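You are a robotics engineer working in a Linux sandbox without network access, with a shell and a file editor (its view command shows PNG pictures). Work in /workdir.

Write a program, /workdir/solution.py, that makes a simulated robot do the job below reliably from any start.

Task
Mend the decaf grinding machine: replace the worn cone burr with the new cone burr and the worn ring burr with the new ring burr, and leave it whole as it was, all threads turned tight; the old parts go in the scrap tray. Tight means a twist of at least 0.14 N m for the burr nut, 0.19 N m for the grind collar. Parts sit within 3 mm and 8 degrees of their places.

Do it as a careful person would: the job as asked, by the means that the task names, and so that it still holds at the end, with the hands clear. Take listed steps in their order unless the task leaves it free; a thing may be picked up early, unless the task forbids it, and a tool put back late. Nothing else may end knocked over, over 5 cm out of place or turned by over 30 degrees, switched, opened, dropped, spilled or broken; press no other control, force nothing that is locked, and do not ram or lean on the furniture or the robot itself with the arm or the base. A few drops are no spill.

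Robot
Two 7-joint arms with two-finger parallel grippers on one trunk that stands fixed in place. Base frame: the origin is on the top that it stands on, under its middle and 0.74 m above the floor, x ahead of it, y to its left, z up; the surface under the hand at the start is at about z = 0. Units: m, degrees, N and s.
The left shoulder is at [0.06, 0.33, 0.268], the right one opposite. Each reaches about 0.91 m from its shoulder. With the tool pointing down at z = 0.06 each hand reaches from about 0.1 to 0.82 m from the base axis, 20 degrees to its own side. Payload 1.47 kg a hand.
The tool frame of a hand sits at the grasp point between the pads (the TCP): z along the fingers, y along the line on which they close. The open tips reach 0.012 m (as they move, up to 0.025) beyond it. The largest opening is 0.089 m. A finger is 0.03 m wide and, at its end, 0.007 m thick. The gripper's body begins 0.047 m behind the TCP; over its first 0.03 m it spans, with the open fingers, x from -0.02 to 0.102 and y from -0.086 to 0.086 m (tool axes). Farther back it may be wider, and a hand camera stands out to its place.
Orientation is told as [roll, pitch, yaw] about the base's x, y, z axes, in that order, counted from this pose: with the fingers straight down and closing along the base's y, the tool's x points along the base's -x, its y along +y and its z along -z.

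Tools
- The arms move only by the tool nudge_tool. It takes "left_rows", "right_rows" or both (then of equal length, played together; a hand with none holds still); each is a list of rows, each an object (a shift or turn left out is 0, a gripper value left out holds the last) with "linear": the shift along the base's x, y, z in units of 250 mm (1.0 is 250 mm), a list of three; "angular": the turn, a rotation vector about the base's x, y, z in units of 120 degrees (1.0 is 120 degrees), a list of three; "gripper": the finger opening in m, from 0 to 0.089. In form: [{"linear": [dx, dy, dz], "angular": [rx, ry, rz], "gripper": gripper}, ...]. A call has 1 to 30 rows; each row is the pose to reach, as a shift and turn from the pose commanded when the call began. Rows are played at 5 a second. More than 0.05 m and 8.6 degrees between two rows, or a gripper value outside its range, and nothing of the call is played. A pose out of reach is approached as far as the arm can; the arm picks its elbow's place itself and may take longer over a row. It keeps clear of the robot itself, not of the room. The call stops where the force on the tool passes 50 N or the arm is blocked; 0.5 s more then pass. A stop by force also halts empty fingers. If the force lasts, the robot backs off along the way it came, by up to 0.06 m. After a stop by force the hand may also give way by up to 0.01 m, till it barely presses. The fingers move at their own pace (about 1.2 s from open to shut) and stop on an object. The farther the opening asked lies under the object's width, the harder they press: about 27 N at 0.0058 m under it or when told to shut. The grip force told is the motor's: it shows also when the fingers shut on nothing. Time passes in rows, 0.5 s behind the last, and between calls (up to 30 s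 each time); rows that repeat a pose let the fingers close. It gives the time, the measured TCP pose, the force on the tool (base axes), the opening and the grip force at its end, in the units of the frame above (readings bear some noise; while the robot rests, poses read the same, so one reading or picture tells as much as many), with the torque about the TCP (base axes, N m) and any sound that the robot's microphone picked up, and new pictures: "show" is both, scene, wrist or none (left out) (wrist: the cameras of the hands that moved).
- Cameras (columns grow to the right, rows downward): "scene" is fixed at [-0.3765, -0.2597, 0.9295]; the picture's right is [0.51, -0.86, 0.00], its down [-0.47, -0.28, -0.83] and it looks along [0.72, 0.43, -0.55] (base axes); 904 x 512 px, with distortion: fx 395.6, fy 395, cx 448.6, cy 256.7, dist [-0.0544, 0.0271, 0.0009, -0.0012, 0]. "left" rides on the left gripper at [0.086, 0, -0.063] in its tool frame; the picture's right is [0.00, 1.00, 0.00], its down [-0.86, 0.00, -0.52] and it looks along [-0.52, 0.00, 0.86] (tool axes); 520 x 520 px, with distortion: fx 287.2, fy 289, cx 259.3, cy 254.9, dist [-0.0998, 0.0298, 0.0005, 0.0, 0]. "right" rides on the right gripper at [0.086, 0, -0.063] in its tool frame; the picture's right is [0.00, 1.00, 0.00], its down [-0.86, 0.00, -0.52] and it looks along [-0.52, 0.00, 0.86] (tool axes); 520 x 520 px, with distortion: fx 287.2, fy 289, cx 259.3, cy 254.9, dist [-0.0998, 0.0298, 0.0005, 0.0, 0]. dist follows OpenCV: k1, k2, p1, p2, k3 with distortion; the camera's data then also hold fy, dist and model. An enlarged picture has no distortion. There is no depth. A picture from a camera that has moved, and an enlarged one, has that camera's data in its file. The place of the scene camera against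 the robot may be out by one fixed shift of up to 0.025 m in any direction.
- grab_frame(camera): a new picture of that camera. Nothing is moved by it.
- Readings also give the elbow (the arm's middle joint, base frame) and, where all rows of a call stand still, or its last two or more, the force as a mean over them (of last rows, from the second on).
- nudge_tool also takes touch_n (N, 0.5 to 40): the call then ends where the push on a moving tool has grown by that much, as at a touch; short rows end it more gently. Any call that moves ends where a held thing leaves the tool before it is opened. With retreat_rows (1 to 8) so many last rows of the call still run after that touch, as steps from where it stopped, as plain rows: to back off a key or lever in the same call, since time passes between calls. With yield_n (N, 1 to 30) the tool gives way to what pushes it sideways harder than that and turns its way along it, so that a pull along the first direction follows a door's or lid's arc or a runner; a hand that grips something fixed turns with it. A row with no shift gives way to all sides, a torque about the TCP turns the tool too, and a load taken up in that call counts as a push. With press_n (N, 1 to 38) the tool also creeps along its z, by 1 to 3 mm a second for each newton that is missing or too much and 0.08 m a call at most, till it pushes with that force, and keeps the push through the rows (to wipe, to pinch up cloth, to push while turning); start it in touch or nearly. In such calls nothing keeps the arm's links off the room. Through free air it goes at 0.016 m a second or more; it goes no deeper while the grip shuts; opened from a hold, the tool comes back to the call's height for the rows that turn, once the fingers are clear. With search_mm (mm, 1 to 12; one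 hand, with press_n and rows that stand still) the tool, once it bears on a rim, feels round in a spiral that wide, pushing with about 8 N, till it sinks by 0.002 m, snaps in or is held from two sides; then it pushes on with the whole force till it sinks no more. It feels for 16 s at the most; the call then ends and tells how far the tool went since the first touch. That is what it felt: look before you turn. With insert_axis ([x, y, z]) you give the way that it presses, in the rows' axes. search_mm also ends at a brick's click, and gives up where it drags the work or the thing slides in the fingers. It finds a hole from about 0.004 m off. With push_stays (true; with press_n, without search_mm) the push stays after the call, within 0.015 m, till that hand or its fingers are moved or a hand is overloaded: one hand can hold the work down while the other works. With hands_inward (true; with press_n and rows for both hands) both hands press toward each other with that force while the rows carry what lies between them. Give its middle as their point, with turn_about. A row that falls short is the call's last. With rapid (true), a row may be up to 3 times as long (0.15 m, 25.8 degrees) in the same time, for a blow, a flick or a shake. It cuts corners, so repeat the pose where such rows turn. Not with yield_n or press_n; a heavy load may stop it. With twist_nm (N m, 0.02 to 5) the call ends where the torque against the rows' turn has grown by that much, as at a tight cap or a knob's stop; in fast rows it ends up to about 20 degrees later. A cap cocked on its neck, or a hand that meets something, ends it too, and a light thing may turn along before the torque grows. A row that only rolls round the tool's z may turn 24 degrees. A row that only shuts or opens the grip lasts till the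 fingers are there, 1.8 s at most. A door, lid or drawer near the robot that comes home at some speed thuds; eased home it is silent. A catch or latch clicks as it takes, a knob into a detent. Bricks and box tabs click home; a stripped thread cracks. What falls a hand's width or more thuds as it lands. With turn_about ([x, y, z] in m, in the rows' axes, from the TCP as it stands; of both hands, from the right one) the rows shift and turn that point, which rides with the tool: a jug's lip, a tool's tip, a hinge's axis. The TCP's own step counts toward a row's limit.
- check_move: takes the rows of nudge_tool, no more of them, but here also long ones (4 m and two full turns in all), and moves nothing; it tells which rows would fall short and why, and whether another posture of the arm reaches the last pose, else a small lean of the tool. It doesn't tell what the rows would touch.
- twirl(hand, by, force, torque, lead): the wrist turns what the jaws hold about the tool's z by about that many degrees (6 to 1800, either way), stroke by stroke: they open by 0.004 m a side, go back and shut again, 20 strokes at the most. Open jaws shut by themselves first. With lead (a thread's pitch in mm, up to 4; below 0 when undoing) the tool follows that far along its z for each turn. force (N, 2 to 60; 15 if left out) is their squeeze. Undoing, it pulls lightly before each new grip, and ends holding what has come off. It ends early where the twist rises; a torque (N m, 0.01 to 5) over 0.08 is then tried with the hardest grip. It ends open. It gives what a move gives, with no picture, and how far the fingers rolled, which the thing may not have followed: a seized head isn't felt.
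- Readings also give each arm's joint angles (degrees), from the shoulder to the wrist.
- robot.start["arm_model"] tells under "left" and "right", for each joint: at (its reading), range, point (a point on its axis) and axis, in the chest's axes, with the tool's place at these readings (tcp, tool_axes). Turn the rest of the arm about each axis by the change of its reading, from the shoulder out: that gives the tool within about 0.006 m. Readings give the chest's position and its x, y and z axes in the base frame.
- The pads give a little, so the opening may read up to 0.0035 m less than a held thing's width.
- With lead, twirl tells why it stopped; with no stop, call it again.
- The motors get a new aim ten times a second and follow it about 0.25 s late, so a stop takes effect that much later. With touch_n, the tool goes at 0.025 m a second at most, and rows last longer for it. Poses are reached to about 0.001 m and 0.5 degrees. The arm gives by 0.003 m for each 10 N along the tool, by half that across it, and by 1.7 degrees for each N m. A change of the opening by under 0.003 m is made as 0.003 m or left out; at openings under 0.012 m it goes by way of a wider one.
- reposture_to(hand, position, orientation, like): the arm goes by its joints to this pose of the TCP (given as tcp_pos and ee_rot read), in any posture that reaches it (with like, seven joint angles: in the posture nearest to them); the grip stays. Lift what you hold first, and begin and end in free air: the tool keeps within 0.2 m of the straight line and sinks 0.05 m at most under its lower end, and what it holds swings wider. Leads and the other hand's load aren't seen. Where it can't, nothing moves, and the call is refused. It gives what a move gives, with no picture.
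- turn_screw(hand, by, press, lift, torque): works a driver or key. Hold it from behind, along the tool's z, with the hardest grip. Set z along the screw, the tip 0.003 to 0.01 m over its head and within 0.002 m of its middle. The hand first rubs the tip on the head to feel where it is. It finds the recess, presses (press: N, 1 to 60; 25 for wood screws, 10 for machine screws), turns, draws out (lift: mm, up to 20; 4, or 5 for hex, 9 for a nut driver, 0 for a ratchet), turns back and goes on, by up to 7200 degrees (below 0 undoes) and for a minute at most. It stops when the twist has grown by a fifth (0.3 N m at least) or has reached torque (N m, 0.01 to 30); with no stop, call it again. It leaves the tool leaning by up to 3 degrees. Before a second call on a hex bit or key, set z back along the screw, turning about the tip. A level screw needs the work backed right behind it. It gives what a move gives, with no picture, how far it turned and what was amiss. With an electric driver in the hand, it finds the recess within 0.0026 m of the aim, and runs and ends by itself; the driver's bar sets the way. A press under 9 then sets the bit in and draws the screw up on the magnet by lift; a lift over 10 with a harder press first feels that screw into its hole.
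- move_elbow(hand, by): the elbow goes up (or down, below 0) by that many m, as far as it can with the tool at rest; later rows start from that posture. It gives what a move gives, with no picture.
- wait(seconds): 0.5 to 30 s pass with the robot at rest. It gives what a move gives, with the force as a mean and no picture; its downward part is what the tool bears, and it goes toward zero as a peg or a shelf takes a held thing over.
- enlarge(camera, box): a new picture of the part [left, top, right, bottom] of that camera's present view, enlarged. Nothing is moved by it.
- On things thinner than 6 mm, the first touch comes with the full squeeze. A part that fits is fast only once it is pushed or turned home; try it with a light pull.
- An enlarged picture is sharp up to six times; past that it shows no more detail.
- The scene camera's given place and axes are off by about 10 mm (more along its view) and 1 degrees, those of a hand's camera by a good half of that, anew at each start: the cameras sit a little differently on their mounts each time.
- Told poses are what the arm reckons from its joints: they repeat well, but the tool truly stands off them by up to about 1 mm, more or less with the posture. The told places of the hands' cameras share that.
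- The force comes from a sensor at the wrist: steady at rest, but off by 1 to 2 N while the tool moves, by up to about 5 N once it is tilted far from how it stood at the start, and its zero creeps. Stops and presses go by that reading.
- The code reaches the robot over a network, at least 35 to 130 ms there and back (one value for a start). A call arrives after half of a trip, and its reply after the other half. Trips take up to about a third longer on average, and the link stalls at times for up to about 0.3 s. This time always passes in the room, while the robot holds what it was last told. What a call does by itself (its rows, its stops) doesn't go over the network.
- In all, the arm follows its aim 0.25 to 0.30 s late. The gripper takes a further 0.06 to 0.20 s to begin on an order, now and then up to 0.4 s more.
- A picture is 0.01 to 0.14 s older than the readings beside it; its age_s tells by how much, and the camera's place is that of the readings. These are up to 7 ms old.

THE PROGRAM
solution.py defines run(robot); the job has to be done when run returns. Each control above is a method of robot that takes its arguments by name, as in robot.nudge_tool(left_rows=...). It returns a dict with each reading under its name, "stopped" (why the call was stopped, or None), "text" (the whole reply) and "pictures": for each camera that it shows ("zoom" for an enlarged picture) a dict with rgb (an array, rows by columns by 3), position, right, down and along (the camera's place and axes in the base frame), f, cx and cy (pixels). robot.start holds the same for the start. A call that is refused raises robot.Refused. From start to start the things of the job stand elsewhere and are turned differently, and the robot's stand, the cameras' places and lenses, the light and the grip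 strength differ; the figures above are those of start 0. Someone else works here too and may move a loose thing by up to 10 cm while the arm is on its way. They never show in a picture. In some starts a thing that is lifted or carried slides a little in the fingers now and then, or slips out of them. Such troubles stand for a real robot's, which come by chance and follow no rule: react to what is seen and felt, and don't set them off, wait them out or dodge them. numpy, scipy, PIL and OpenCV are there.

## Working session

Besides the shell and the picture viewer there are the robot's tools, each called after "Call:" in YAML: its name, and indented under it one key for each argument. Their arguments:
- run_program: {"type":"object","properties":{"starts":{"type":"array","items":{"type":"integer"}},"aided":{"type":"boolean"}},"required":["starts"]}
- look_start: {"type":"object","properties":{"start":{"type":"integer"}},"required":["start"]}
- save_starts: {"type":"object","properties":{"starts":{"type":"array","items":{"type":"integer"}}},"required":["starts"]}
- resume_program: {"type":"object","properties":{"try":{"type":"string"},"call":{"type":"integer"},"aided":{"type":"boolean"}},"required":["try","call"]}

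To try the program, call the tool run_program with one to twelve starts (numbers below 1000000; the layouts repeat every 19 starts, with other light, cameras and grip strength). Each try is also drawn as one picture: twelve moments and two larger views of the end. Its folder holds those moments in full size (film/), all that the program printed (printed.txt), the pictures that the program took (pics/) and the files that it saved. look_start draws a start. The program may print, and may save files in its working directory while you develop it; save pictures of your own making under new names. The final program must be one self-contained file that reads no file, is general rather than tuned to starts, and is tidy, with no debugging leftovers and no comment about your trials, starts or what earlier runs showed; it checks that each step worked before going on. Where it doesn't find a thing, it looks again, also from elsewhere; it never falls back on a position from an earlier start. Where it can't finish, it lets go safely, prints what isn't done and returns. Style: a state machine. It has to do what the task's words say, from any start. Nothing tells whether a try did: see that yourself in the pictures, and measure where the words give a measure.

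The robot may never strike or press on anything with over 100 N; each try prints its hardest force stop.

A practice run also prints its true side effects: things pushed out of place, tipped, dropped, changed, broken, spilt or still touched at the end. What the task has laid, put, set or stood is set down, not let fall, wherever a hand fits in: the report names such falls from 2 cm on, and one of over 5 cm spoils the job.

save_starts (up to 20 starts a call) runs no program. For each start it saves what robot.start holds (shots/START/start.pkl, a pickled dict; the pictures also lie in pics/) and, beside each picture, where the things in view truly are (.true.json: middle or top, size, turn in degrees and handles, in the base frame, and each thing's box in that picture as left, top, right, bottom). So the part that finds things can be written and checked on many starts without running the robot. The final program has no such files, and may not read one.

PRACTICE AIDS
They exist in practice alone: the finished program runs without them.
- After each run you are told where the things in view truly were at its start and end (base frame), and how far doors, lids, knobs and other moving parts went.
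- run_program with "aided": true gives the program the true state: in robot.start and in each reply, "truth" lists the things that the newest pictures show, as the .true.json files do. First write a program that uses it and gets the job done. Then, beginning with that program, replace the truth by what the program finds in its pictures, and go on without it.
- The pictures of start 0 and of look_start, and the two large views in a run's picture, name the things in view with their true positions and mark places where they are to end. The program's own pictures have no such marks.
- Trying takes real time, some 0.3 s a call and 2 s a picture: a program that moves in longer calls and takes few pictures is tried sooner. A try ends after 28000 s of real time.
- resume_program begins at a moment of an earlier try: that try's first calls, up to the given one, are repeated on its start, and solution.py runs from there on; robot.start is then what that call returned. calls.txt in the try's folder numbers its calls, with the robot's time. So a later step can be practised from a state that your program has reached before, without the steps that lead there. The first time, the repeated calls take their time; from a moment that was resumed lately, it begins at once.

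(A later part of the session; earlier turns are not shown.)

```bash
cd /workdir && wc -l src/*.py && cat src/a_parts.py src/b_vision.py
```

```text
  192 src/a_parts.py
  297 src/b_vision.py
  211 src/c_arm.py
  726 src/d_job.py
 1426 total
"""Mend the decaf grinder: put in the new cone burr and ring burr, and scrap the worn ones.

A state machine moves one part at a time, between the machine, the table and the trays. All places
are measured with the hand cameras, looking straight down, and every step is checked by sight or
by feel before the next one begins. Lengths are in m, angles in degrees.
"""
from collections import Counter
from contextlib import suppress
from dataclasses import dataclass

import cv2
import numpy as np
from scipy.optimize import least_squares
from scipy.spatial.transform import Rotation

# ------------------------------------------------------------------------------ robot and parts

SHOULDER = {'left': np.array([0.06, 0.33]), 'right': np.array([0.06, -0.33])}
SIDE = {'left': 1, 'right': -1}
CAMERA_OUT, CAMERA_UP = 0.086, 0.063    # the hand camera's place, from the TCP
TRAVEL_Z = 0.25                         # TCP height at which a held part clears the open machine
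TRAY_SIZE, TRAY_FLOOR = (0.11, 0.15), 0.006
SWING = 140                             # how far the wrist rolls to either side of its middle
REST_JOINTS = [-43, -38, 0, 116, 0, 102, -43]   # of an arm that stands by, its elbow straight up
LEANS = (0, -10, 10, -20, 20, -30, 35, 50)      # of the hand, about the line on which the fingers close
SHAFT_TOP, SEAT_RIM = (0.00305, 0.174), (0.0272, 0.150)     # circles of the bare machine: radius, z
# The machine's plate, body, head, catch cup and burr seat: middle ahead of its axis, width, length and top.
MACHINE = ((0.022, 0.112, 0.164, 0.014), (-0.011, 0.102, 0.092, 0.14), (0.04, 0.078, 0.086, 0.14),
           (0.066, 0.056, 0.056, 0.07), (0.0, 0.064, 0.064, 0.18))


class Failure(Exception):
    """The job can't go on."""


class Hindered(Exception):
    """A move was stopped that should have been free."""


class Dropped(Exception):
    """The part is no longer in the fingers."""


@dataclass
class Part:
    name: str
    height: float           # from its foot to its top
    width: float            # between the pads
    radius: float           # of its widest place
    hold: float             # height of the TCP over its foot when it is gripped
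    seat: float             # height of its foot when it is home in the machine
    entry: float            # height of its foot where it is stopped if it is off the axis
    rims: tuple             # circles seen from above, as (radius, height over its foot)
    under: tuple            # radii of the circles on its underside
    outline: tuple          # seen from the side, as (radius, height over its foot)
    tint: tuple             # its redness and blueness, counted from the table's green
    probe: float            # finger opening at which the tips land on its top
    pitch: float = 0.0      # of its thread, for one turn
    start: float = 0.0      # height of its foot at the start of the thread
    tight: float = 0.0      # N m
    place: str = 'machine'  # or 'loose', 'hand', 'scrap'
    xy: np.ndarray = None   # where it was last seen outside the machine
    foot: float = None      # height of its foot now, or of what it lies on
    pose: str = 'upright'   # or 'inverted', 'lying', 'unknown'
    heading: np.ndarray = None      # where its top points when it lies

    def __post_init__(self):
        self.foot = self.seat if self.place == 'machine' else TRAY_FLOOR

    @property
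    def opening(self):
        return min(self.width + 0.024, 0.089)

    @property
    def top(self):
        size = self.height if self.pose in ('upright', 'inverted') else max(self.height, 2 * self.radius)
        return self.foot + size

    def pattern(self, foot, pose='upright'):
        """The circles that it shows from above when it stands on that level, as (radius, z)."""
        if pose == 'inverted':
            return [(radius, foot + self.height) for radius in self.under]
        return [(radius, foot + height) for radius, height in self.rims]

    def grip_point(self, yaw, lean):
        """Where the TCP has to be to grip it outside the machine, with the hand in that attitude."""
        if self.pose == 'upright' and not lean:
            return at(self.xy, self.foot + self.hold)
        high = self.radius if self.pose == 'lying' else 0.66 * self.height
        sin, cos = np.sin(np.radians(abs(lean))), np.cos(np.radians(lean))
        # A small part is taken near the pads' lowest corner, which stays just over the table.
        from_edge = min(0.015, (high - 0.003) / (sin + cos))
        from_tip = min(0.01, (high - 0.003 - from_edge * sin) / cos)
        on_pad = [np.sign(lean) * (from_edge - 0.015), 0, tip_reach(self.width) - from_tip]
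        return at(self.xy, self.foot + high) - tool_axes(yaw, lean) @ on_pad

    def along(self, yaw):
        """1 or -1 if it lies along the pads, with its top toward the camera's side of the hand or away; else 0."""
        share = self.heading @ hand_axes(yaw)[0] if self.pose == 'lying' else 0.0
        return np.sign(share) * (abs(share) > 0.99)

    def righting_leans(self, yaw, lean):
        """The leans at which it can be set down from such a grip so that it tips toward upright, the surest first."""
        if self.pose == 'inverted':
            return [end for end in LEANS if abs(end - lean) >= 80]
        ends = [end for end in LEANS if (end - lean) * self.along(yaw) >= 55]
        return sorted(ends, key=lambda end: -abs(end - lean))


def make_parts():
    grey, rust, brass, wood = (0.16, 0.11), (0.52, -0.42), (0.36, -0.74), (0.45, -0.11)
    ring = dict(height=0.022, width=0.048, radius=0.024, hold=0.035, seat=0.140, entry=0.150,
                rims=((0.0237, 0.022), (0.0186, 0.021)), under=(0.0237, 0.0174),
                outline=((0.024, 0.0), (0.024, 0.022)), probe=0.036)
    cone = dict(height=0.024, width=0.020, radius=0.0155, hold=0.0415, seat=0.140, entry=0.174,
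                rims=((0.0102, 0.024), (0.0047, 0.024)), under=(0.0150, 0.0047),
                outline=((0.0155, 0.0), (0.0102, 0.015), (0.0102, 0.024)), probe=0.013)
    parts = [
        Part('hopper', height=0.079, width=0.060, radius=0.030, hold=0.039, seat=0.167, entry=0.179,
             rims=((0.0301, 0.064), (0.0074, 0.079)), under=(0.0300, 0.0190),
             outline=((0.019, 0.0), (0.030, 0.012), (0.030, 0.064), (0.007, 0.065), (0.007, 0.079)),
             tint=wood, probe=0.0),
        Part('grind collar', height=0.036, width=0.057, radius=0.0315, hold=0.0395, seat=0.143, entry=0.156,
             rims=((0.0205, 0.036), (0.028, 0.036)), under=(0.0283, 0.0313, 0.0238),
             outline=((0.0315, 0.0), (0.0315, 0.015), (0.0285, 0.016), (0.0285, 0.036)), tint=grey, probe=0.044,
             pitch=0.002, start=0.1495, tight=0.19),
        Part('burr nut', height=0.015, width=0.020, radius=0.0105, hold=0.027, seat=0.164, entry=0.1746,
             rims=((0.0071, 0.015), (0.0104, 0.010)), under=(0.0099, 0.0051),
             outline=((0.0105, 0.0), (0.0105, 0.0115), (0.0071, 0.015)), tint=brass, probe=0.0,
             pitch=0.00125, start=0.1716, tight=0.14),
        Part('worn ring burr', **ring, tint=rust), Part('new ring burr', **ring, tint=grey, place='loose'),
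        Part('worn cone burr', **cone, tint=rust), Part('new cone burr', **cone, tint=grey, place='loose')]
    return {part.name: part for part in parts}


# The steps in their order: the part, the hand that moves it, and where it goes.
STEPS = (('hopper', 'right', 'loose'), ('grind collar', 'right', 'loose'),
         ('worn ring burr', 'right', 'scrap'), ('burr nut', 'right', 'loose'),
         ('worn cone burr', 'right', 'scrap'), ('new cone burr', 'left', 'machine'),
         ('burr nut', 'right', 'machine'), ('new ring burr', 'left', 'machine'),
         ('grind collar', 'right', 'machine'), ('hopper', 'right', 'machine'))
GOALS = {'loose': 'take the {} off', 'scrap': 'put the {} in the scrap tray', 'machine': 'fit the {}'}


def at(xy, z):
    """One place or many, at the height z."""
    xy = np.asarray(xy, float)[..., :2]
    return np.concatenate([xy, np.full(xy.shape[:-1] + (1,), z)], -1)


def distance(a, b):
    return float(np.hypot(a[0] - b[0], a[1] - b[1]))


def hand_axes(yaw):
    """Rows: the level directions toward the camera's side of the hand, and of the closing line."""
    c, s = np.cos(np.radians(yaw)), np.sin(np.radians(yaw))
    return np.array([[-c, -s], [-s, c]])


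def tool_axes(yaw, lean, roll=0.0):
    """Columns: the tool's x, y and z. A lean above 0 lifts the camera's side of the hand."""
    return Rotation.from_euler('xyz', [roll, lean, yaw], degrees=True).as_matrix() * [-1, 1, -1]


def tip_reach(opening):
    """How far the finger tips stand beyond the TCP."""
    return np.interp(opening, [0.02, 0.035, 0.048, 0.06, 0.075, 0.089],
                     [0.025, 0.0242, 0.0232, 0.021, 0.0172, 0.0122])


def circle(count):
    angles = np.linspace(0, 2 * np.pi, count, endpoint=False)
    return np.stack([np.cos(angles), np.sin(angles)], -1)


def hand_points(opening, yaw, lean):
    """Points on the fingers, the hand's body and the wrist, counted from the TCP."""
    tip = tip_reach(opening - 0.02)
    fingers = [(x, side * (opening / 2 + out), z) for x in (-0.015, 0.015) for side in (-1, 1)
               for out, z in ((0.0, tip), (0.008, tip), (0.016, 0.0), (0.03, -0.025))]
    body = [(x, y, -0.047) for x in np.linspace(-0.025, 0.105, 5) for y in np.linspace(-0.086, 0.086, 6)]
    back = [(x, y, -0.1) for x in (-0.04, 0.105) for y in np.linspace(-0.06, 0.06, 4)]
    wrist = [(*(radius * spoke), z) for radius, z in ((0.05, -0.16), (0.09, -0.25)) for spoke in circle(8)]
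    return np.array(fingers + body + back + wrist) @ tool_axes(yaw, lean).T


def grid(centre, half, cell):
    steps = np.arange(-round(half / cell), round(half / cell) + 1) * cell
    return np.stack(np.meshgrid(centre[0] + steps, centre[1] + steps, indexing='ij'), -1)


# ------------------------------------------------------------------------------ pictures

class View:
    """A hand camera's picture, with the camera's place corrected for how it sits on its mount."""

    def __init__(self, picture, mount, white=(0.0, 0.0)):
        self.picture, self.white = picture, np.asarray(white)
        axes = np.array([picture['right'], picture['down'], picture['along']], float).T
        self.position = np.array(picture['position']) + axes @ mount[:3]
        self.axes = axes @ Rotation.from_rotvec(mount[3:]).as_matrix()
        self.focal = np.array([picture['f'], picture.get('fy', picture['f'])])
        self.middle = np.array([picture['cx'], picture['cy']])
        self.lens = picture.get('dist', (0.0, 0.0))

    def project(self, points):
        local = (np.asarray(points) - self.position) @ self.axes
        ray = local[..., :2] / np.maximum(local[..., 2:], 1e-3)
        r2 = np.minimum((ray ** 2).sum(-1, keepdims=True), 3.0)
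        return self.middle + self.focal * ray * (1 + self.lens[0] * r2 + self.lens[1] * r2 ** 2)

    def pixels(self, xy, z):
        return self.project(at(xy, z))

    def ground(self, pixels, z):
        """Where the rays through these pixels of an enlarged picture meet the level z."""
        rays = np.c_[(pixels - self.middle) / self.focal, np.ones(len(pixels))] @ self.axes.T
        return self.position[:2] + rays[:, :2] * (z - self.position[2]) / rays[:, 2:]

    def covers(self, xy, z):
        size = self.picture['rgb'].shape[1::-1]
        pixels = self.pixels(xy, z)
        return ((pixels > 1) & (pixels < np.array(size) - 2)).all(-1)

    def colours(self, pixels):
        pixels = pixels.astype('f4')
        return cv2.remap(self.picture['rgb'].astype('f4'), pixels[..., 0], pixels[..., 1],
                         cv2.INTER_LINEAR, borderMode=cv2.BORDER_REPLICATE)

    def sample(self, xy, z):
        """The colours at a grid of points on the level z."""
        return self.colours(self.pixels(xy, z))

    def tint(self, xy, z):
        """Redness and blueness at a grid of points, counted from the table's green."""
        level = np.log(cv2.GaussianBlur(self.sample(xy, z), (0, 0), 0.8) + 4)
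        return level[..., 0] - level[..., 1] - self.white[0], level[..., 2] - level[..., 1] - self.white[1]

    def tint_share(self, part, points, z):
        """For each point of a grid, how much of a square of the part's size round it has the part's tint."""
        red, blue = self.tint(points, z)
        mask = (np.hypot(red - part.tint[0], blue - part.tint[1]) < 0.12) & self.covers(points, z)
        size = 2 * round(part.radius / (points[1, 0, 0] - points[0, 0, 0])) + 1
        return cv2.blur(mask.astype('f4'), (size, size), borderType=cv2.BORDER_CONSTANT)


def is_table(red, blue):
    return np.hypot(red, blue) < 0.08


def is_red(red, blue):
    return (red > 0.75) & (blue > -0.25)


def is_blue(red, blue):
    return (red < 0.06) & (blue - red > 0.3)


def is_brown(red, blue):
    return (red > 0.3) & (red < 0.8) & (blue < 0.08) & (blue > -0.45)


def rim_scores(view, radius, z, points):
    """For each point of a grid, the share of the circle round it that runs along an edge."""
    cell = points[1, 0, 0] - points[0, 0, 0]
    image = cv2.GaussianBlur(view.sample(points, z), (0, 0), 1.0)
    gx, gy = cv2.Sobel(image, -1, 0, 1) / 8, cv2.Sobel(image, -1, 1, 0) / 8
    energy = (gx ** 2 + gy ** 2).sum(-1) + (6000 * cell) ** 2
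    reach = int(radius / cell) + 3
    i, j = np.mgrid[-reach:reach + 1, -reach:reach + 1]
    weight = np.exp(-0.5 * ((np.hypot(i, j) - radius / cell) / 0.8) ** 2)
    kernel = weight / weight.sum() * np.exp(2j * np.arctan2(j, i))
    return sum(cv2.filter2D(field.sum(-1) / energy, -1, part.astype('f4'), borderType=cv2.BORDER_CONSTANT)
               for field, part in ((gx ** 2 - gy ** 2, kernel.real), (2 * gx * gy, kernel.imag)))


@dataclass
class Rim:
    xy: np.ndarray
    z: float
    radius: float
    quality: float          # share of the circle on which an edge was found
    pixels: np.ndarray
    score: float = 0.0      # how well the whole pattern fitted that it belongs to


def fit_rim(view, radius, z, xy, band):
    """Fits a level circle to the edges that lie within about `band` of a first guess."""
    spokes = circle(120)
    offsets = np.arange(-0.002, 0.002, 0.00004)
    for width in (band, 0.75 * band, 0.0003):
        profiles = view.sample(xy + spokes[:, None] * (radius + offsets)[:, None], z)
        profiles = cv2.GaussianBlur(profiles, (0, 0), sigmaX=2.5, sigmaY=0.3)
        slope = np.linalg.norm(np.gradient(profiles, axis=1), axis=-1)
        peaks = (slope >= np.roll(slope, 1, 1)) & (slope >= np.roll(slope, -1, 1))
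        nearest = (np.sqrt(slope) * peaks * np.exp(-0.5 * (offsets / width) ** 2)).argmax(1)
        edges = xy + spokes * (radius + offsets[nearest])[:, None]
        fit = least_squares(lambda p: (np.linalg.norm(edges - p[:2], axis=1) - p[2]) * 1000, [*xy, radius],
                            loss='cauchy', f_scale=0.1, x_scale=1e-3)
        xy, radius = fit.x[:2], fit.x[2]
    good = np.abs(fit.fun) < 0.15
    return Rim(xy, z, radius, good.mean(), view.pixels(edges[good], z))


def within(points, near, reach, avoid):
    """Which points lie within reach of a place, but outside the discs in avoid, each given as (xy, radius)."""
    inside = np.linalg.norm(points - near, axis=-1) <= reach
    for xy, radius in avoid:
        inside &= np.linalg.norm(points - xy, axis=-1) > radius
    return inside


def find_rim(view, patterns, near, reach, avoid=(), least=0.45, band=0.0004):
    """Looks within reach of a place for the best of some patterns, and fits its first circle.

    A pattern is a set of level circles on one axis, each as (radius, z). Gives None where none scores enough.
    """
    points = grid(near, reach + np.max(patterns, axis=(0, 1))[0] + 0.003, 0.0005 if reach > 0.015 else 0.00025)
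    inside = within(points, near, reach, avoid)
    scores = np.array([np.mean([rim_scores(view, radius, z, points) for radius, z in pattern], axis=0) * inside
                       for pattern in patterns])
    k, i, j = np.unravel_index(scores.argmax(), scores.shape)
    if scores.max() <= least:
        return None
    rim = fit_rim(view, *patterns[k][0], points[i, j], band)
    rim.score = scores.max()
    return rim


def find_outline(part, mask, points, allowed):
    """Fits the part's outline, standing on an end or lying, to a mask over a grid of points.

    Gives its middle and the heading of its top (None if it stands), or None where nothing fits.
    """
    cell = points[1, 0, 0] - points[0, 0, 0]
    offsets = grid((0, 0), np.hypot(part.radius, part.height / 2) + 0.004, cell)
    radii, heights = np.transpose(part.outline)
    out = np.linalg.norm(offsets, axis=-1)
    shapes = [(None, out < part.radius, out > 0.75 * part.radius)]
    for heading in circle(72):
        wide = np.interp(offsets @ heading + part.height / 2, heights, radii, left=0, right=0)
        shapes.append((heading, np.abs(offsets @ [-heading[1], heading[0]]) < wide, True))
    best, found = 0.4, None
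    for heading, inside, solid in shapes:
        around = ~inside & (cv2.distanceTransform((~inside).astype('u1'), cv2.DIST_L2, 5) * cell < 0.003)
        kernel = (inside & solid) / (inside & solid).sum() - around / around.sum()
        scores = cv2.filter2D(mask.astype('f4'), -1, kernel.astype('f4')) * allowed
        if scores.max() > best:
            best, found = scores.max(), (points[np.unravel_index(scores.argmax(), scores.shape)], heading)
    return found


def blobs(mask, points):
    """The points of each connected patch of a mask over a grid."""
    count, labels = cv2.connectedComponents(mask.astype('u1'))
    return [points[labels == k] for k in range(1, count)]


def find_lid(view, z):
    """The middle of the round brown lid in a wide picture, or None."""
    cell = 0.002
    points = grid(view.position, 0.36, cell)
    found = []
    for blob in blobs(is_brown(*view.tint(points, z)) & view.covers(points, z), points):
        xy, radius = blob.mean(0), cell * np.sqrt(len(blob) / np.pi)
        roundness = (np.linalg.norm(blob - xy, axis=1) < radius).mean()
        if 0.025 < radius < 0.037 and roundness > 0.88:
            found.append((roundness, xy))
    return max(found, key=lambda item: item[0])[1] if found else None


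@dataclass
class Box:
    xy: np.ndarray
    along: np.ndarray       # direction of its length
    width: float
    length: float
    top: float

    def inside(self, xy):
        """How far points lie inside its outline."""
        offset = np.asarray(xy) - self.xy
        return np.minimum(self.width / 2 - np.abs(offset @ [-self.along[1], self.along[0]]),
                          self.length / 2 - np.abs(offset @ self.along))


def find_tray(view, is_colour, z):
    """The tray of that colour, with its rim at the level z, or None."""
    cell = 0.002
    points = grid(view.position, 0.4, cell)
    for blob in blobs(is_colour(*view.tint(points, z)) & view.covers(points, z), points):
        if len(blob) * cell ** 2 < 0.55 * np.prod(TRAY_SIZE):
            continue
        corners = cv2.boxPoints(cv2.minAreaRect((blob * 1000).astype('f4'))) / 1000
        sides = sorted((corners[1] - corners[0], corners[2] - corners[1]), key=np.linalg.norm)
        if np.allclose(np.linalg.norm(sides, axis=1), TRAY_SIZE, rtol=0.1, atol=0):
            return Box(corners.mean(0), sides[1] / np.linalg.norm(sides[1]), *TRAY_SIZE, z + 0.002)
    return None


def solve_mount(sightings, z, radius):
    """The camera's shift and turn on its mount that brings all sightings of one level circle together.

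    Gives them with the circle's middle, and by how much each sighting misses it.
    """
    def misses(p):
        return [np.linalg.norm(View(picture, p[:6]).ground(rim.pixels, z) - p[6:8], axis=1) - p[8]
                for picture, rim in sightings]

    def residuals(p):
        return np.r_[np.concatenate(misses(p)) * 1000, p[:3] / 0.01, p[3:6] / 0.015, (p[8] - radius) / 0.0001]

    guess = np.r_[np.zeros(6), np.mean([rim.xy for _, rim in sightings], axis=0), radius]
    p = least_squares(residuals, guess, x_scale=1e-3).x
    return p[:6], p[6:8], [float(np.sqrt(np.mean(miss ** 2))) for miss in misses(p)]


class TableMap:
    """Where the table has been seen bare, and where the machine and the trays stand. All else counts as tall."""

    CELL, TALL = 0.004, 0.18
    POINTS = np.stack(np.meshgrid(np.arange(-0.12, 0.64, CELL), np.arange(-0.8, 0.8, CELL), indexing='ij'), -1)

    def __init__(self):
        self.bare = np.zeros(self.POINTS.shape[:2], bool)
        self.machine, self.trays = [], {}
        self.front = None       # how far ahead the table goes
        self.distances = None   # to what is tall, below 0 within it

    def add(self, view, renew=None):
        """Takes in a wide picture. What it shows within the disc `renew` replaces what was known."""
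        covered = view.covers(self.POINTS, 0.0)
        seen = is_table(*view.tint(self.POINTS, 0.0)) & covered
        if renew:
            self.bare &= ~covered | (np.linalg.norm(self.POINTS - renew[0], axis=-1) > renew[1])
        self.bare |= cv2.morphologyEx(seen.astype('u1'), cv2.MORPH_OPEN, np.ones((3, 3))) > 0
        found = {name: find_tray(view, is_colour, z)
                 for name, is_colour, z in (('scrap', is_red, 0.024), ('spares', is_blue, 0.014))}
        found = {name: tray for name, tray in found.items() if tray}
        self.trays.update(found)
        self.update()
        return found

    def place_machine(self, axis):
        """Turns the machine about its axis until its plate fills the gap in the bare table."""
        near = np.linalg.norm(self.POINTS - axis, axis=-1) < 0.14

        def boxes(heading):
            return [Box(axis + ahead * heading, heading, *sizes) for ahead, *sizes in MACHINE]

        def misfit(machine):
            inside = machine[0].inside(self.POINTS[near])
            return self.bare[near][inside > 0].sum() - self.bare[near][(inside < 0) & (inside > -0.015)].sum()

        self.machine = min(map(boxes, circle(240)), key=misfit)
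        self.update()

    def update(self):
        known = [box.inside(self.POINTS) > -0.02 for box in [*self.trays.values(), *self.machine[:1]]]
        low = cv2.morphologyEx(np.any([self.bare] + known, axis=0).astype('u1'), cv2.MORPH_CLOSE, np.ones((3, 3)))
        labels = cv2.connectedComponents(low)[1]
        table = labels == np.bincount(labels[low > 0], minlength=1).argmax()
        low = np.pad(table.astype('u1'), 1)
        inside, outside = (cv2.distanceTransform(mask, cv2.DIST_L2, 5) for mask in (low, 1 - low))
        self.distances = (inside - outside)[1:-1, 1:-1] * self.CELL
        self.front = self.POINTS[(table & self.bare).sum(1) > 40, 0, 0].max(initial=0.0)

    def clearance(self, points, parts):
        """How far points in space stay from what stands on the table, and from the counter beyond it."""
        xy, z = points[..., :2], points[..., 2]
        index = np.clip(np.rint((xy - self.POINTS[0, 0]) / self.CELL).astype(int), 0, np.array(self.bare.shape) - 1)
        things = [(self.distances[index[..., 0], index[..., 1]], self.TALL)]
        things += [(-box.inside(xy), box.top) for box in self.machine]
        things += [(np.abs(tray.inside(xy) - 0.002) - 0.002, tray.top) for tray in self.trays.values()]
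        things += [(np.linalg.norm(xy - part.xy, axis=-1) - part.radius, part.top) for part in parts]
        gaps = [np.maximum(beside, z - top) for beside, top in things]
        return np.min(gaps + [self.front + 0.05 - xy[..., 0]], axis=0)

    def strange(self, view, points, z, parts):
        """Where a picture shows something at the level z although only the table or a tray should be there."""
        tint = view.tint(points, z)
        mask = view.covers(points, z) & ~(is_table(*tint) | is_blue(*tint) | is_red(*tint))
        rays = at(points[mask], z)
        shares = np.linspace(-z, self.TALL - z, 13)[:, None, None] / (view.position[2] - z)
        mask[mask] = self.clearance(rays + shares * (view.position - rays), parts).min(0) > 0
        return mask
```

```bash
cd /workdir && cat src/c_arm.py; cat dev/mk.py dev/x_drop.py dev/sum.py dev/ed.py
```

```text
# ------------------------------------------------------------------------------ arms

class Arm:
    """One arm with its hand and camera. It keeps count of the pose that was last commanded."""

    def __init__(self, robot, side):
        self.robot, self.side = robot, side
        self.mount, self.white, self.lens = np.zeros(6), None, None
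        self.holding = False
        self.held_gap = self.lean = 0.0
        self.reading = robot.start
        self.sync()

    def read(self, name):
        return np.array(self.reading[f'{self.side}_{name}'], float)

    @property
    def position(self):
        return self.read('tcp_pos')

    @property
    def gap(self):
        return float(self.read('finger_gap'))

    @property
    def force(self):
        return self.read('ft_force')

    @property
    def yaw(self):
        return self.angles[2]

    @property
    def twisted(self):
        """Whether the elbow has wandered round to the side, where the arm reaches less."""
        return abs(self.read('joint angles')[2]) > 60

    def middle_yaw(self, xy):
        """The yaw at which the last joint stands in the middle of its range, the camera facing outward."""
        offset = np.asarray(xy)[..., :2] - SHOULDER[self.side]
        return np.degrees(np.arctan2(offset[..., 1], offset[..., 0])) + 180 * SIDE[self.side]

    def reach_margin(self, xy, z, yaw=None):
        """How far a place lies inside the space in which the hand works well, fingers down."""
        own, other = (np.linalg.norm(xy - SHOULDER[self.side] * [1, k], axis=-1) for k in (1, -1))
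        margins = [own - 0.2, other - 0.2, np.sqrt(0.7 ** 2 - z ** 2) - own, xy[..., 0] - 0.08]
        return np.min(margins if yaw is None else margins + [self.camera_margin(xy, yaw)], axis=0)

    @staticmethod
    def camera_margin(xy, yaw):
        """How well the camera's side of the hand keeps off both shoulders."""
        camera = xy + 0.1 * hand_axes(yaw)[0]
        return np.min([np.linalg.norm(camera - shoulder, axis=-1) for shoulder in SHOULDER.values()], axis=0) - 0.15

    def swing(self, xy):
        """The least and the greatest yaw between which the hand can roll at a place."""
        limits = []
        for step in (-10, 10):
            yaw = middle = self.middle_yaw(xy)
            while abs(yaw - middle) < SWING - 5 and self.camera_margin(xy, yaw + step) > 0:
                yaw += step
            limits.append(yaw)
        return limits

    def sync(self):
        """Takes the measured pose as the commanded one, with the yaw counted on through full turns."""
        self.aim, self.angles = self.position, self.read('ee_rot')
        guess = self.middle_yaw(self.aim) + SIDE[self.side] * self.read('joint angles')[6]
        self.angles[2] += 360 * round((guess - self.angles[2]) / 360)

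    def call(self, name, **arguments):
        self.reading = getattr(self.robot, name)(**arguments)
        if self.holding and (self.gap < self.held_gap - 0.007 or 'left the tool' in (self.reading['stopped'] or '')):
            self.holding = False
            self.sync()
            raise Dropped
        return self.reading['stopped']

    def rows(self, poses):
        """Poses (x, y, z, roll, pitch, yaw) as rows that count from the commanded pose."""
        turns = (Rotation.from_euler('xyz', poses[:, 3:], degrees=True)
                 * Rotation.from_euler('xyz', self.angles, degrees=True).inv()).as_rotvec(degrees=True)
        for pose, turn in zip(poses, turns):
            if abs(pose[5] - self.yaw - turn[2]) > 180:
                turn *= 1 - 360 / np.linalg.norm(turn)
        return [{'linear': list((pose[:3] - self.aim) / 0.25), 'angular': list(turn / 120)}
                for pose, turn in zip(poses, turns)]

    def reaches(self, target, yaw, lean, over):
        """Whether the hand can cross to a place at the height `over`, lean there and come down to it."""
        begin, end = np.r_[at(self.aim, over), 0, 0, self.yaw], np.r_[at(target, over), 0, 0, yaw]
        poses = np.r_[np.linspace(begin, end, 5), [np.r_[at(target, over), 0, lean, yaw], np.r_[target, 0, lean, yaw]]]
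        poses[:, 5] = np.clip(poses[:, 5], self.yaw - 300, self.yaw + 300)
        return 'every row is in reach' in self.robot.check_move(**{f'{self.side}_rows': self.rows(poses)})['text']

    def play(self, poses, grip=None, **options):
        """Goes through poses. Gives why it stopped short, or None."""
        while len(poses):
            count = min(30, int(np.sum(np.abs(poses[:, 5] - self.yaw) < 300)))
            batch, poses = poses[:count], poses[count:]
            rows = [row if grip is None else {**row, 'gripper': grip} for row in self.rows(batch)]
            stopped = self.call('nudge_tool', **{f'{self.side}_rows': rows}, **options)
            self.aim, self.angles = batch[-1, :3].copy(), batch[-1, 3:].copy()
            if not stopped and 'out of reach' in self.reading['text']:
                stopped = 'out of reach'
            if stopped:
                self.sync()
                return stopped
        return None

    def move(self, position, yaw=None, grip=None, step=0.04, turn=8.0, rest=0, **options):
        """Goes along a straight line, gently downward or with a part, and rests there for some rows."""
        begin = np.r_[self.aim, self.angles]
        end = np.r_[position, 0.0, self.lean, self.yaw if yaw is None else yaw]
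        step = min(step, 0.025) if self.holding or end[2] < min(begin[2], 0.22) else step
        count = int(max(1, np.ceil(np.linalg.norm((end - begin)[:3]) / step),
                        np.ceil(np.linalg.norm((end - begin)[3:]) / turn)))
        shares = np.r_[0.3, np.ones(count), 0.3] if self.holding and count > 1 else np.ones(count)
        shares = np.r_[np.cumsum(shares) / shares.sum(), np.ones(rest)]
        return self.play(begin + np.outer(shares, end - begin), grip, **options)

    def go(self, position, yaw=None, **options):
        """A move through free air, which nothing may stop."""
        stopped = self.move(position, yaw, **options)
        if stopped:
            raise Hindered(f'the {self.side} hand was stopped on its way: {stopped}')

    def rise(self, z):
        if self.aim[2] < z - 0.003:
            self.go(at(self.aim, z))

    def set_lean(self, lean):
        if lean != self.lean:
            self.lean = lean
            self.go(self.aim)

    def travel(self, target, yaw, over, lean=0):
        """Rises to the height `over`, crosses to a place with the fingers down, leans there and comes down."""
        self.rise(over)
        self.set_lean(0)
        self.go(at(target, max(target[2], over)), yaw)
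        self.set_lean(lean)
        if target[2] < over:
            self.go(target)

    def stand_by(self, over):
        """Goes to its place at the side of the table, and brings its elbow up again there."""
        self.travel(np.array([0.26, 0.52 * SIDE[self.side], 0.42]), 180 * SIDE[self.side], over)
        if self.twisted:
            with suppress(self.robot.Refused):
                self.call('reposture_to', hand=self.side, position=list(self.aim), orientation=[0, 0, 180],
                          like=REST_JOINTS)
                self.sync()

    def feel(self, z, push=3.0, step=0.001):
        """Goes straight up or down toward z until it meets something. Tells whether it did."""
        stopped = self.move(at(self.aim, z), step=step, touch_n=push)
        if stopped and 'as much as was asked' not in stopped:
            raise Hindered(f'the {self.side} hand was stopped: {stopped}')
        return bool(stopped)

    def set_fingers(self, opening):
        self.play(np.array([np.r_[self.aim, self.angles]] * 2), opening)

    def shut(self):
        self.set_fingers(0.0)
        self.held_gap = self.gap

    def release(self, opening):
        self.holding = False
        self.set_fingers(opening)

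    def is_fast(self):
        """Tries what the fingers hold with a light pull, and tells whether it stays down."""
        rest, force = at(self.aim, self.position[2]), self.force[2]
        for lift in (0.002, 0.0035, 0.005):
            self.go(rest + [0, 0, lift], rest=2)
            fast = self.position[2] - rest[2] < 0.001
            if not fast or self.force[2] < min(force, 0.0) - 3.5:
                break
        self.go(rest)
        return fast

    def look(self):
        """A wide picture. The first one also shows how this camera renders the table's green."""
        picture = self.robot.grab_frame(camera=self.side)['pictures'][self.side]
        if self.white is None:
            self.lens = {key: picture[key] for key in ('f', 'cx', 'cy', 'dist')}
            view = View(picture, self.mount)
            red, blue = view.tint(TableMap.POINTS, 0.0)
            green = view.covers(TableMap.POINTS, 0.0) & (red + blue < -0.12) & (np.abs(red - blue) < 0.25)
            self.white = np.median(red[green]), np.median(blue[green])
        return View(picture, self.mount, self.white)

    def zoom(self, centre, radius):
        """An enlarged picture of a level disc."""
        axes = tool_axes(*self.read('ee_rot')[::-1])
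        camera = dict(position=self.position + axes @ [CAMERA_OUT, 0, -CAMERA_UP], right=axes[:, 1],
                      down=axes @ [-0.856, 0, -0.517], along=axes @ [-0.517, 0, 0.856], **self.lens)
        pixels = View(camera, self.mount).pixels(centre[:2] + radius * circle(16), centre[2])
        half = np.clip(np.ptp(pixels, axis=0).max() / 2, 44, 259)
        middle = np.clip((pixels.min(0) + pixels.max(0)) / 2, half, 520 - half)
        box = [int(edge) for edge in np.r_[middle - half, middle + half]]
        return View(self.robot.enlarge(camera=self.side, box=box)['pictures']['zoom'], self.mount, self.white)

    def under_camera(self, xy, yaw, inward=0.012):
        """The TCP's place from which the camera looks straight down just beside xy."""
        correction = self.mount[:3] @ [[0, 1], [-0.856, 0], [-0.517, 0]]
        return xy - ([CAMERA_OUT - inward, 0] + correction) @ hand_axes(yaw)


import sys,glob,base64,os
os.chdir('/workdir')
src=''.join(open(f).read() for f in sorted(glob.glob('src/*.py')))
if sys.argv[1:]!=['final']:
    src+=open('dev/probe.py').read()
    for a in sys.argv[1:]:
        if a.endswith('.z'):
            _,n,st=os.path.basename(a)[:-2].split('_',2)
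            src+=f"\nRESUME=({int(n)},{st!r},{base64.b64encode(open(a,'rb').read()).decode()!r})\n"
        else: src+='\n'+open(a).read()
open('solution.py','w').write(src); compile(src,'s','exec'); print('lines',src.count('\n'))
import random
P_DROP, NO_HOPPER = 0.35, True
DROP = {'left': None, 'rnd': None, 'n': Counter()}
_lift = Job.lift
def _lift2(j):
    if DROP['rnd'] is None: DROP['rnd'] = random.Random(int(j.axis[0] * 1e7) + j.robot.n)
    key = j.steps[0]; DROP['n'][key] += 1
    on = DROP['n'][key] == 1 and DROP['rnd'].random() < P_DROP and not (NO_HOPPER and j.part.name == 'hopper')
    DROP['left'] = DROP['rnd'].uniform(0.0, 0.22) if on else None
    return _lift(j)
_lift2.__name__ = 'lift'; Job.lift = _lift2
_play = Arm.play
def _play2(arm, poses, grip=None, **options):
    if arm.holding and DROP['left'] is not None and not options:
        path = np.cumsum(np.linalg.norm(np.diff(np.r_[[arm.aim], poses[:, :3]], axis=0), axis=1))
        k = int(np.searchsorted(path, DROP['left']))
        if k < min(len(poses), 27):
            DROP['left'] = None
            rows = arm.rows(np.r_[poses, poses[-1:], poses[-1:]][:k + 3])
            for r in rows[k:]: r['gripper'] = min(arm.gap + 0.005, 0.089)
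            arm.reading = arm.robot.nudge_tool(**{f'{arm.side}_rows': rows}); arm.sync()
            log('INJECT', JOB.part.name, JOB.goal, mm(poses[k, :3]))
            arm.holding = False; arm.set_fingers(arm.gap); raise Dropped
        DROP['left'] -= path[-1]
    return _play(arm, poses, grip, **options)
Arm.play = _play2
import sys,glob,re
for d in sorted(glob.glob(f'/workdir/runs/{sys.argv[1]}*'),key=lambda d:(d.split('_start')[0],int(re.findall(r'start(\d+)',d)[0]))):
    print('#####',d.split('/')[-1])
    try: L=open(d+'/log.txt').read().split('\n')
    except Exception as e: print(e); continue
    on=False; out=[]
    for i,l in enumerate(L):
        if l.startswith(('INJECT','!!')) or 'Traceback' in l: on=True
        if 'place_machine' in l and len(sys.argv)>2: print(l)
        if on:
            if l.startswith('=='):
                m=re.match(r'== (\w+) (.*) ?\(after call (\d+)',l); 
                out.append(f'{m[1]}@{m[3]}')
                if m[1] in('let_go','finish') : on=False
            elif l.startswith('INJECT'): out.append('\n  '+l)
            elif l.startswith('!!'): out.append(('\n  NATURAL ' if 'Dropped' in l and not any(x.startswith('INJECT') for x in L[i-3:i]) else '')+l[:90].replace('!! Dropped ','DROP'))
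            elif 'sight_part' in l:
                m=re.search(r'sight_part (\w+) (\S+) foot (\S+) (\w+) (?:\[true (\S+) tilt (\S+)\])?',l)
                out.append(f'[{m[1][0]} {m[4]} tilt {m[6]}'+(f' at {m[5]}' if m[1]!='True' else '')+']')
            elif 'choose_grip' in l: out.append('('+l.split('choose_grip ')[1]+')')
            if l.startswith('== grasp') and not any(x.startswith('!!') for x in L[i-8:i]): on=False
        if l.startswith('END'): out.append('\n  '+l[:200])
    print(' '.join(out))
A,B,C,D=[f'/workdir/src/{x}.py' for x in ('a_parts','b_vision','c_arm','d_job')]
def sub(f,a,b,n=1):
    s=open(f).read(); assert s.count(a)==n,(f,a,s.count(a))
    open(f,'w').write(s.replace(a,b))
def method(f,name,new):
    """replaces a method or function"""
    import re
    s=open(f).read(); m=re.search(r'^( *)def %s\(.*?\n(?=\n\1(?:def |@|# --|class )|\n\n|\Z)'%name,s,re.S|re.M); assert m,name
    open(f,'w').write(s[:m.start()]+new.lstrip('\n')+s[m.end():])
```

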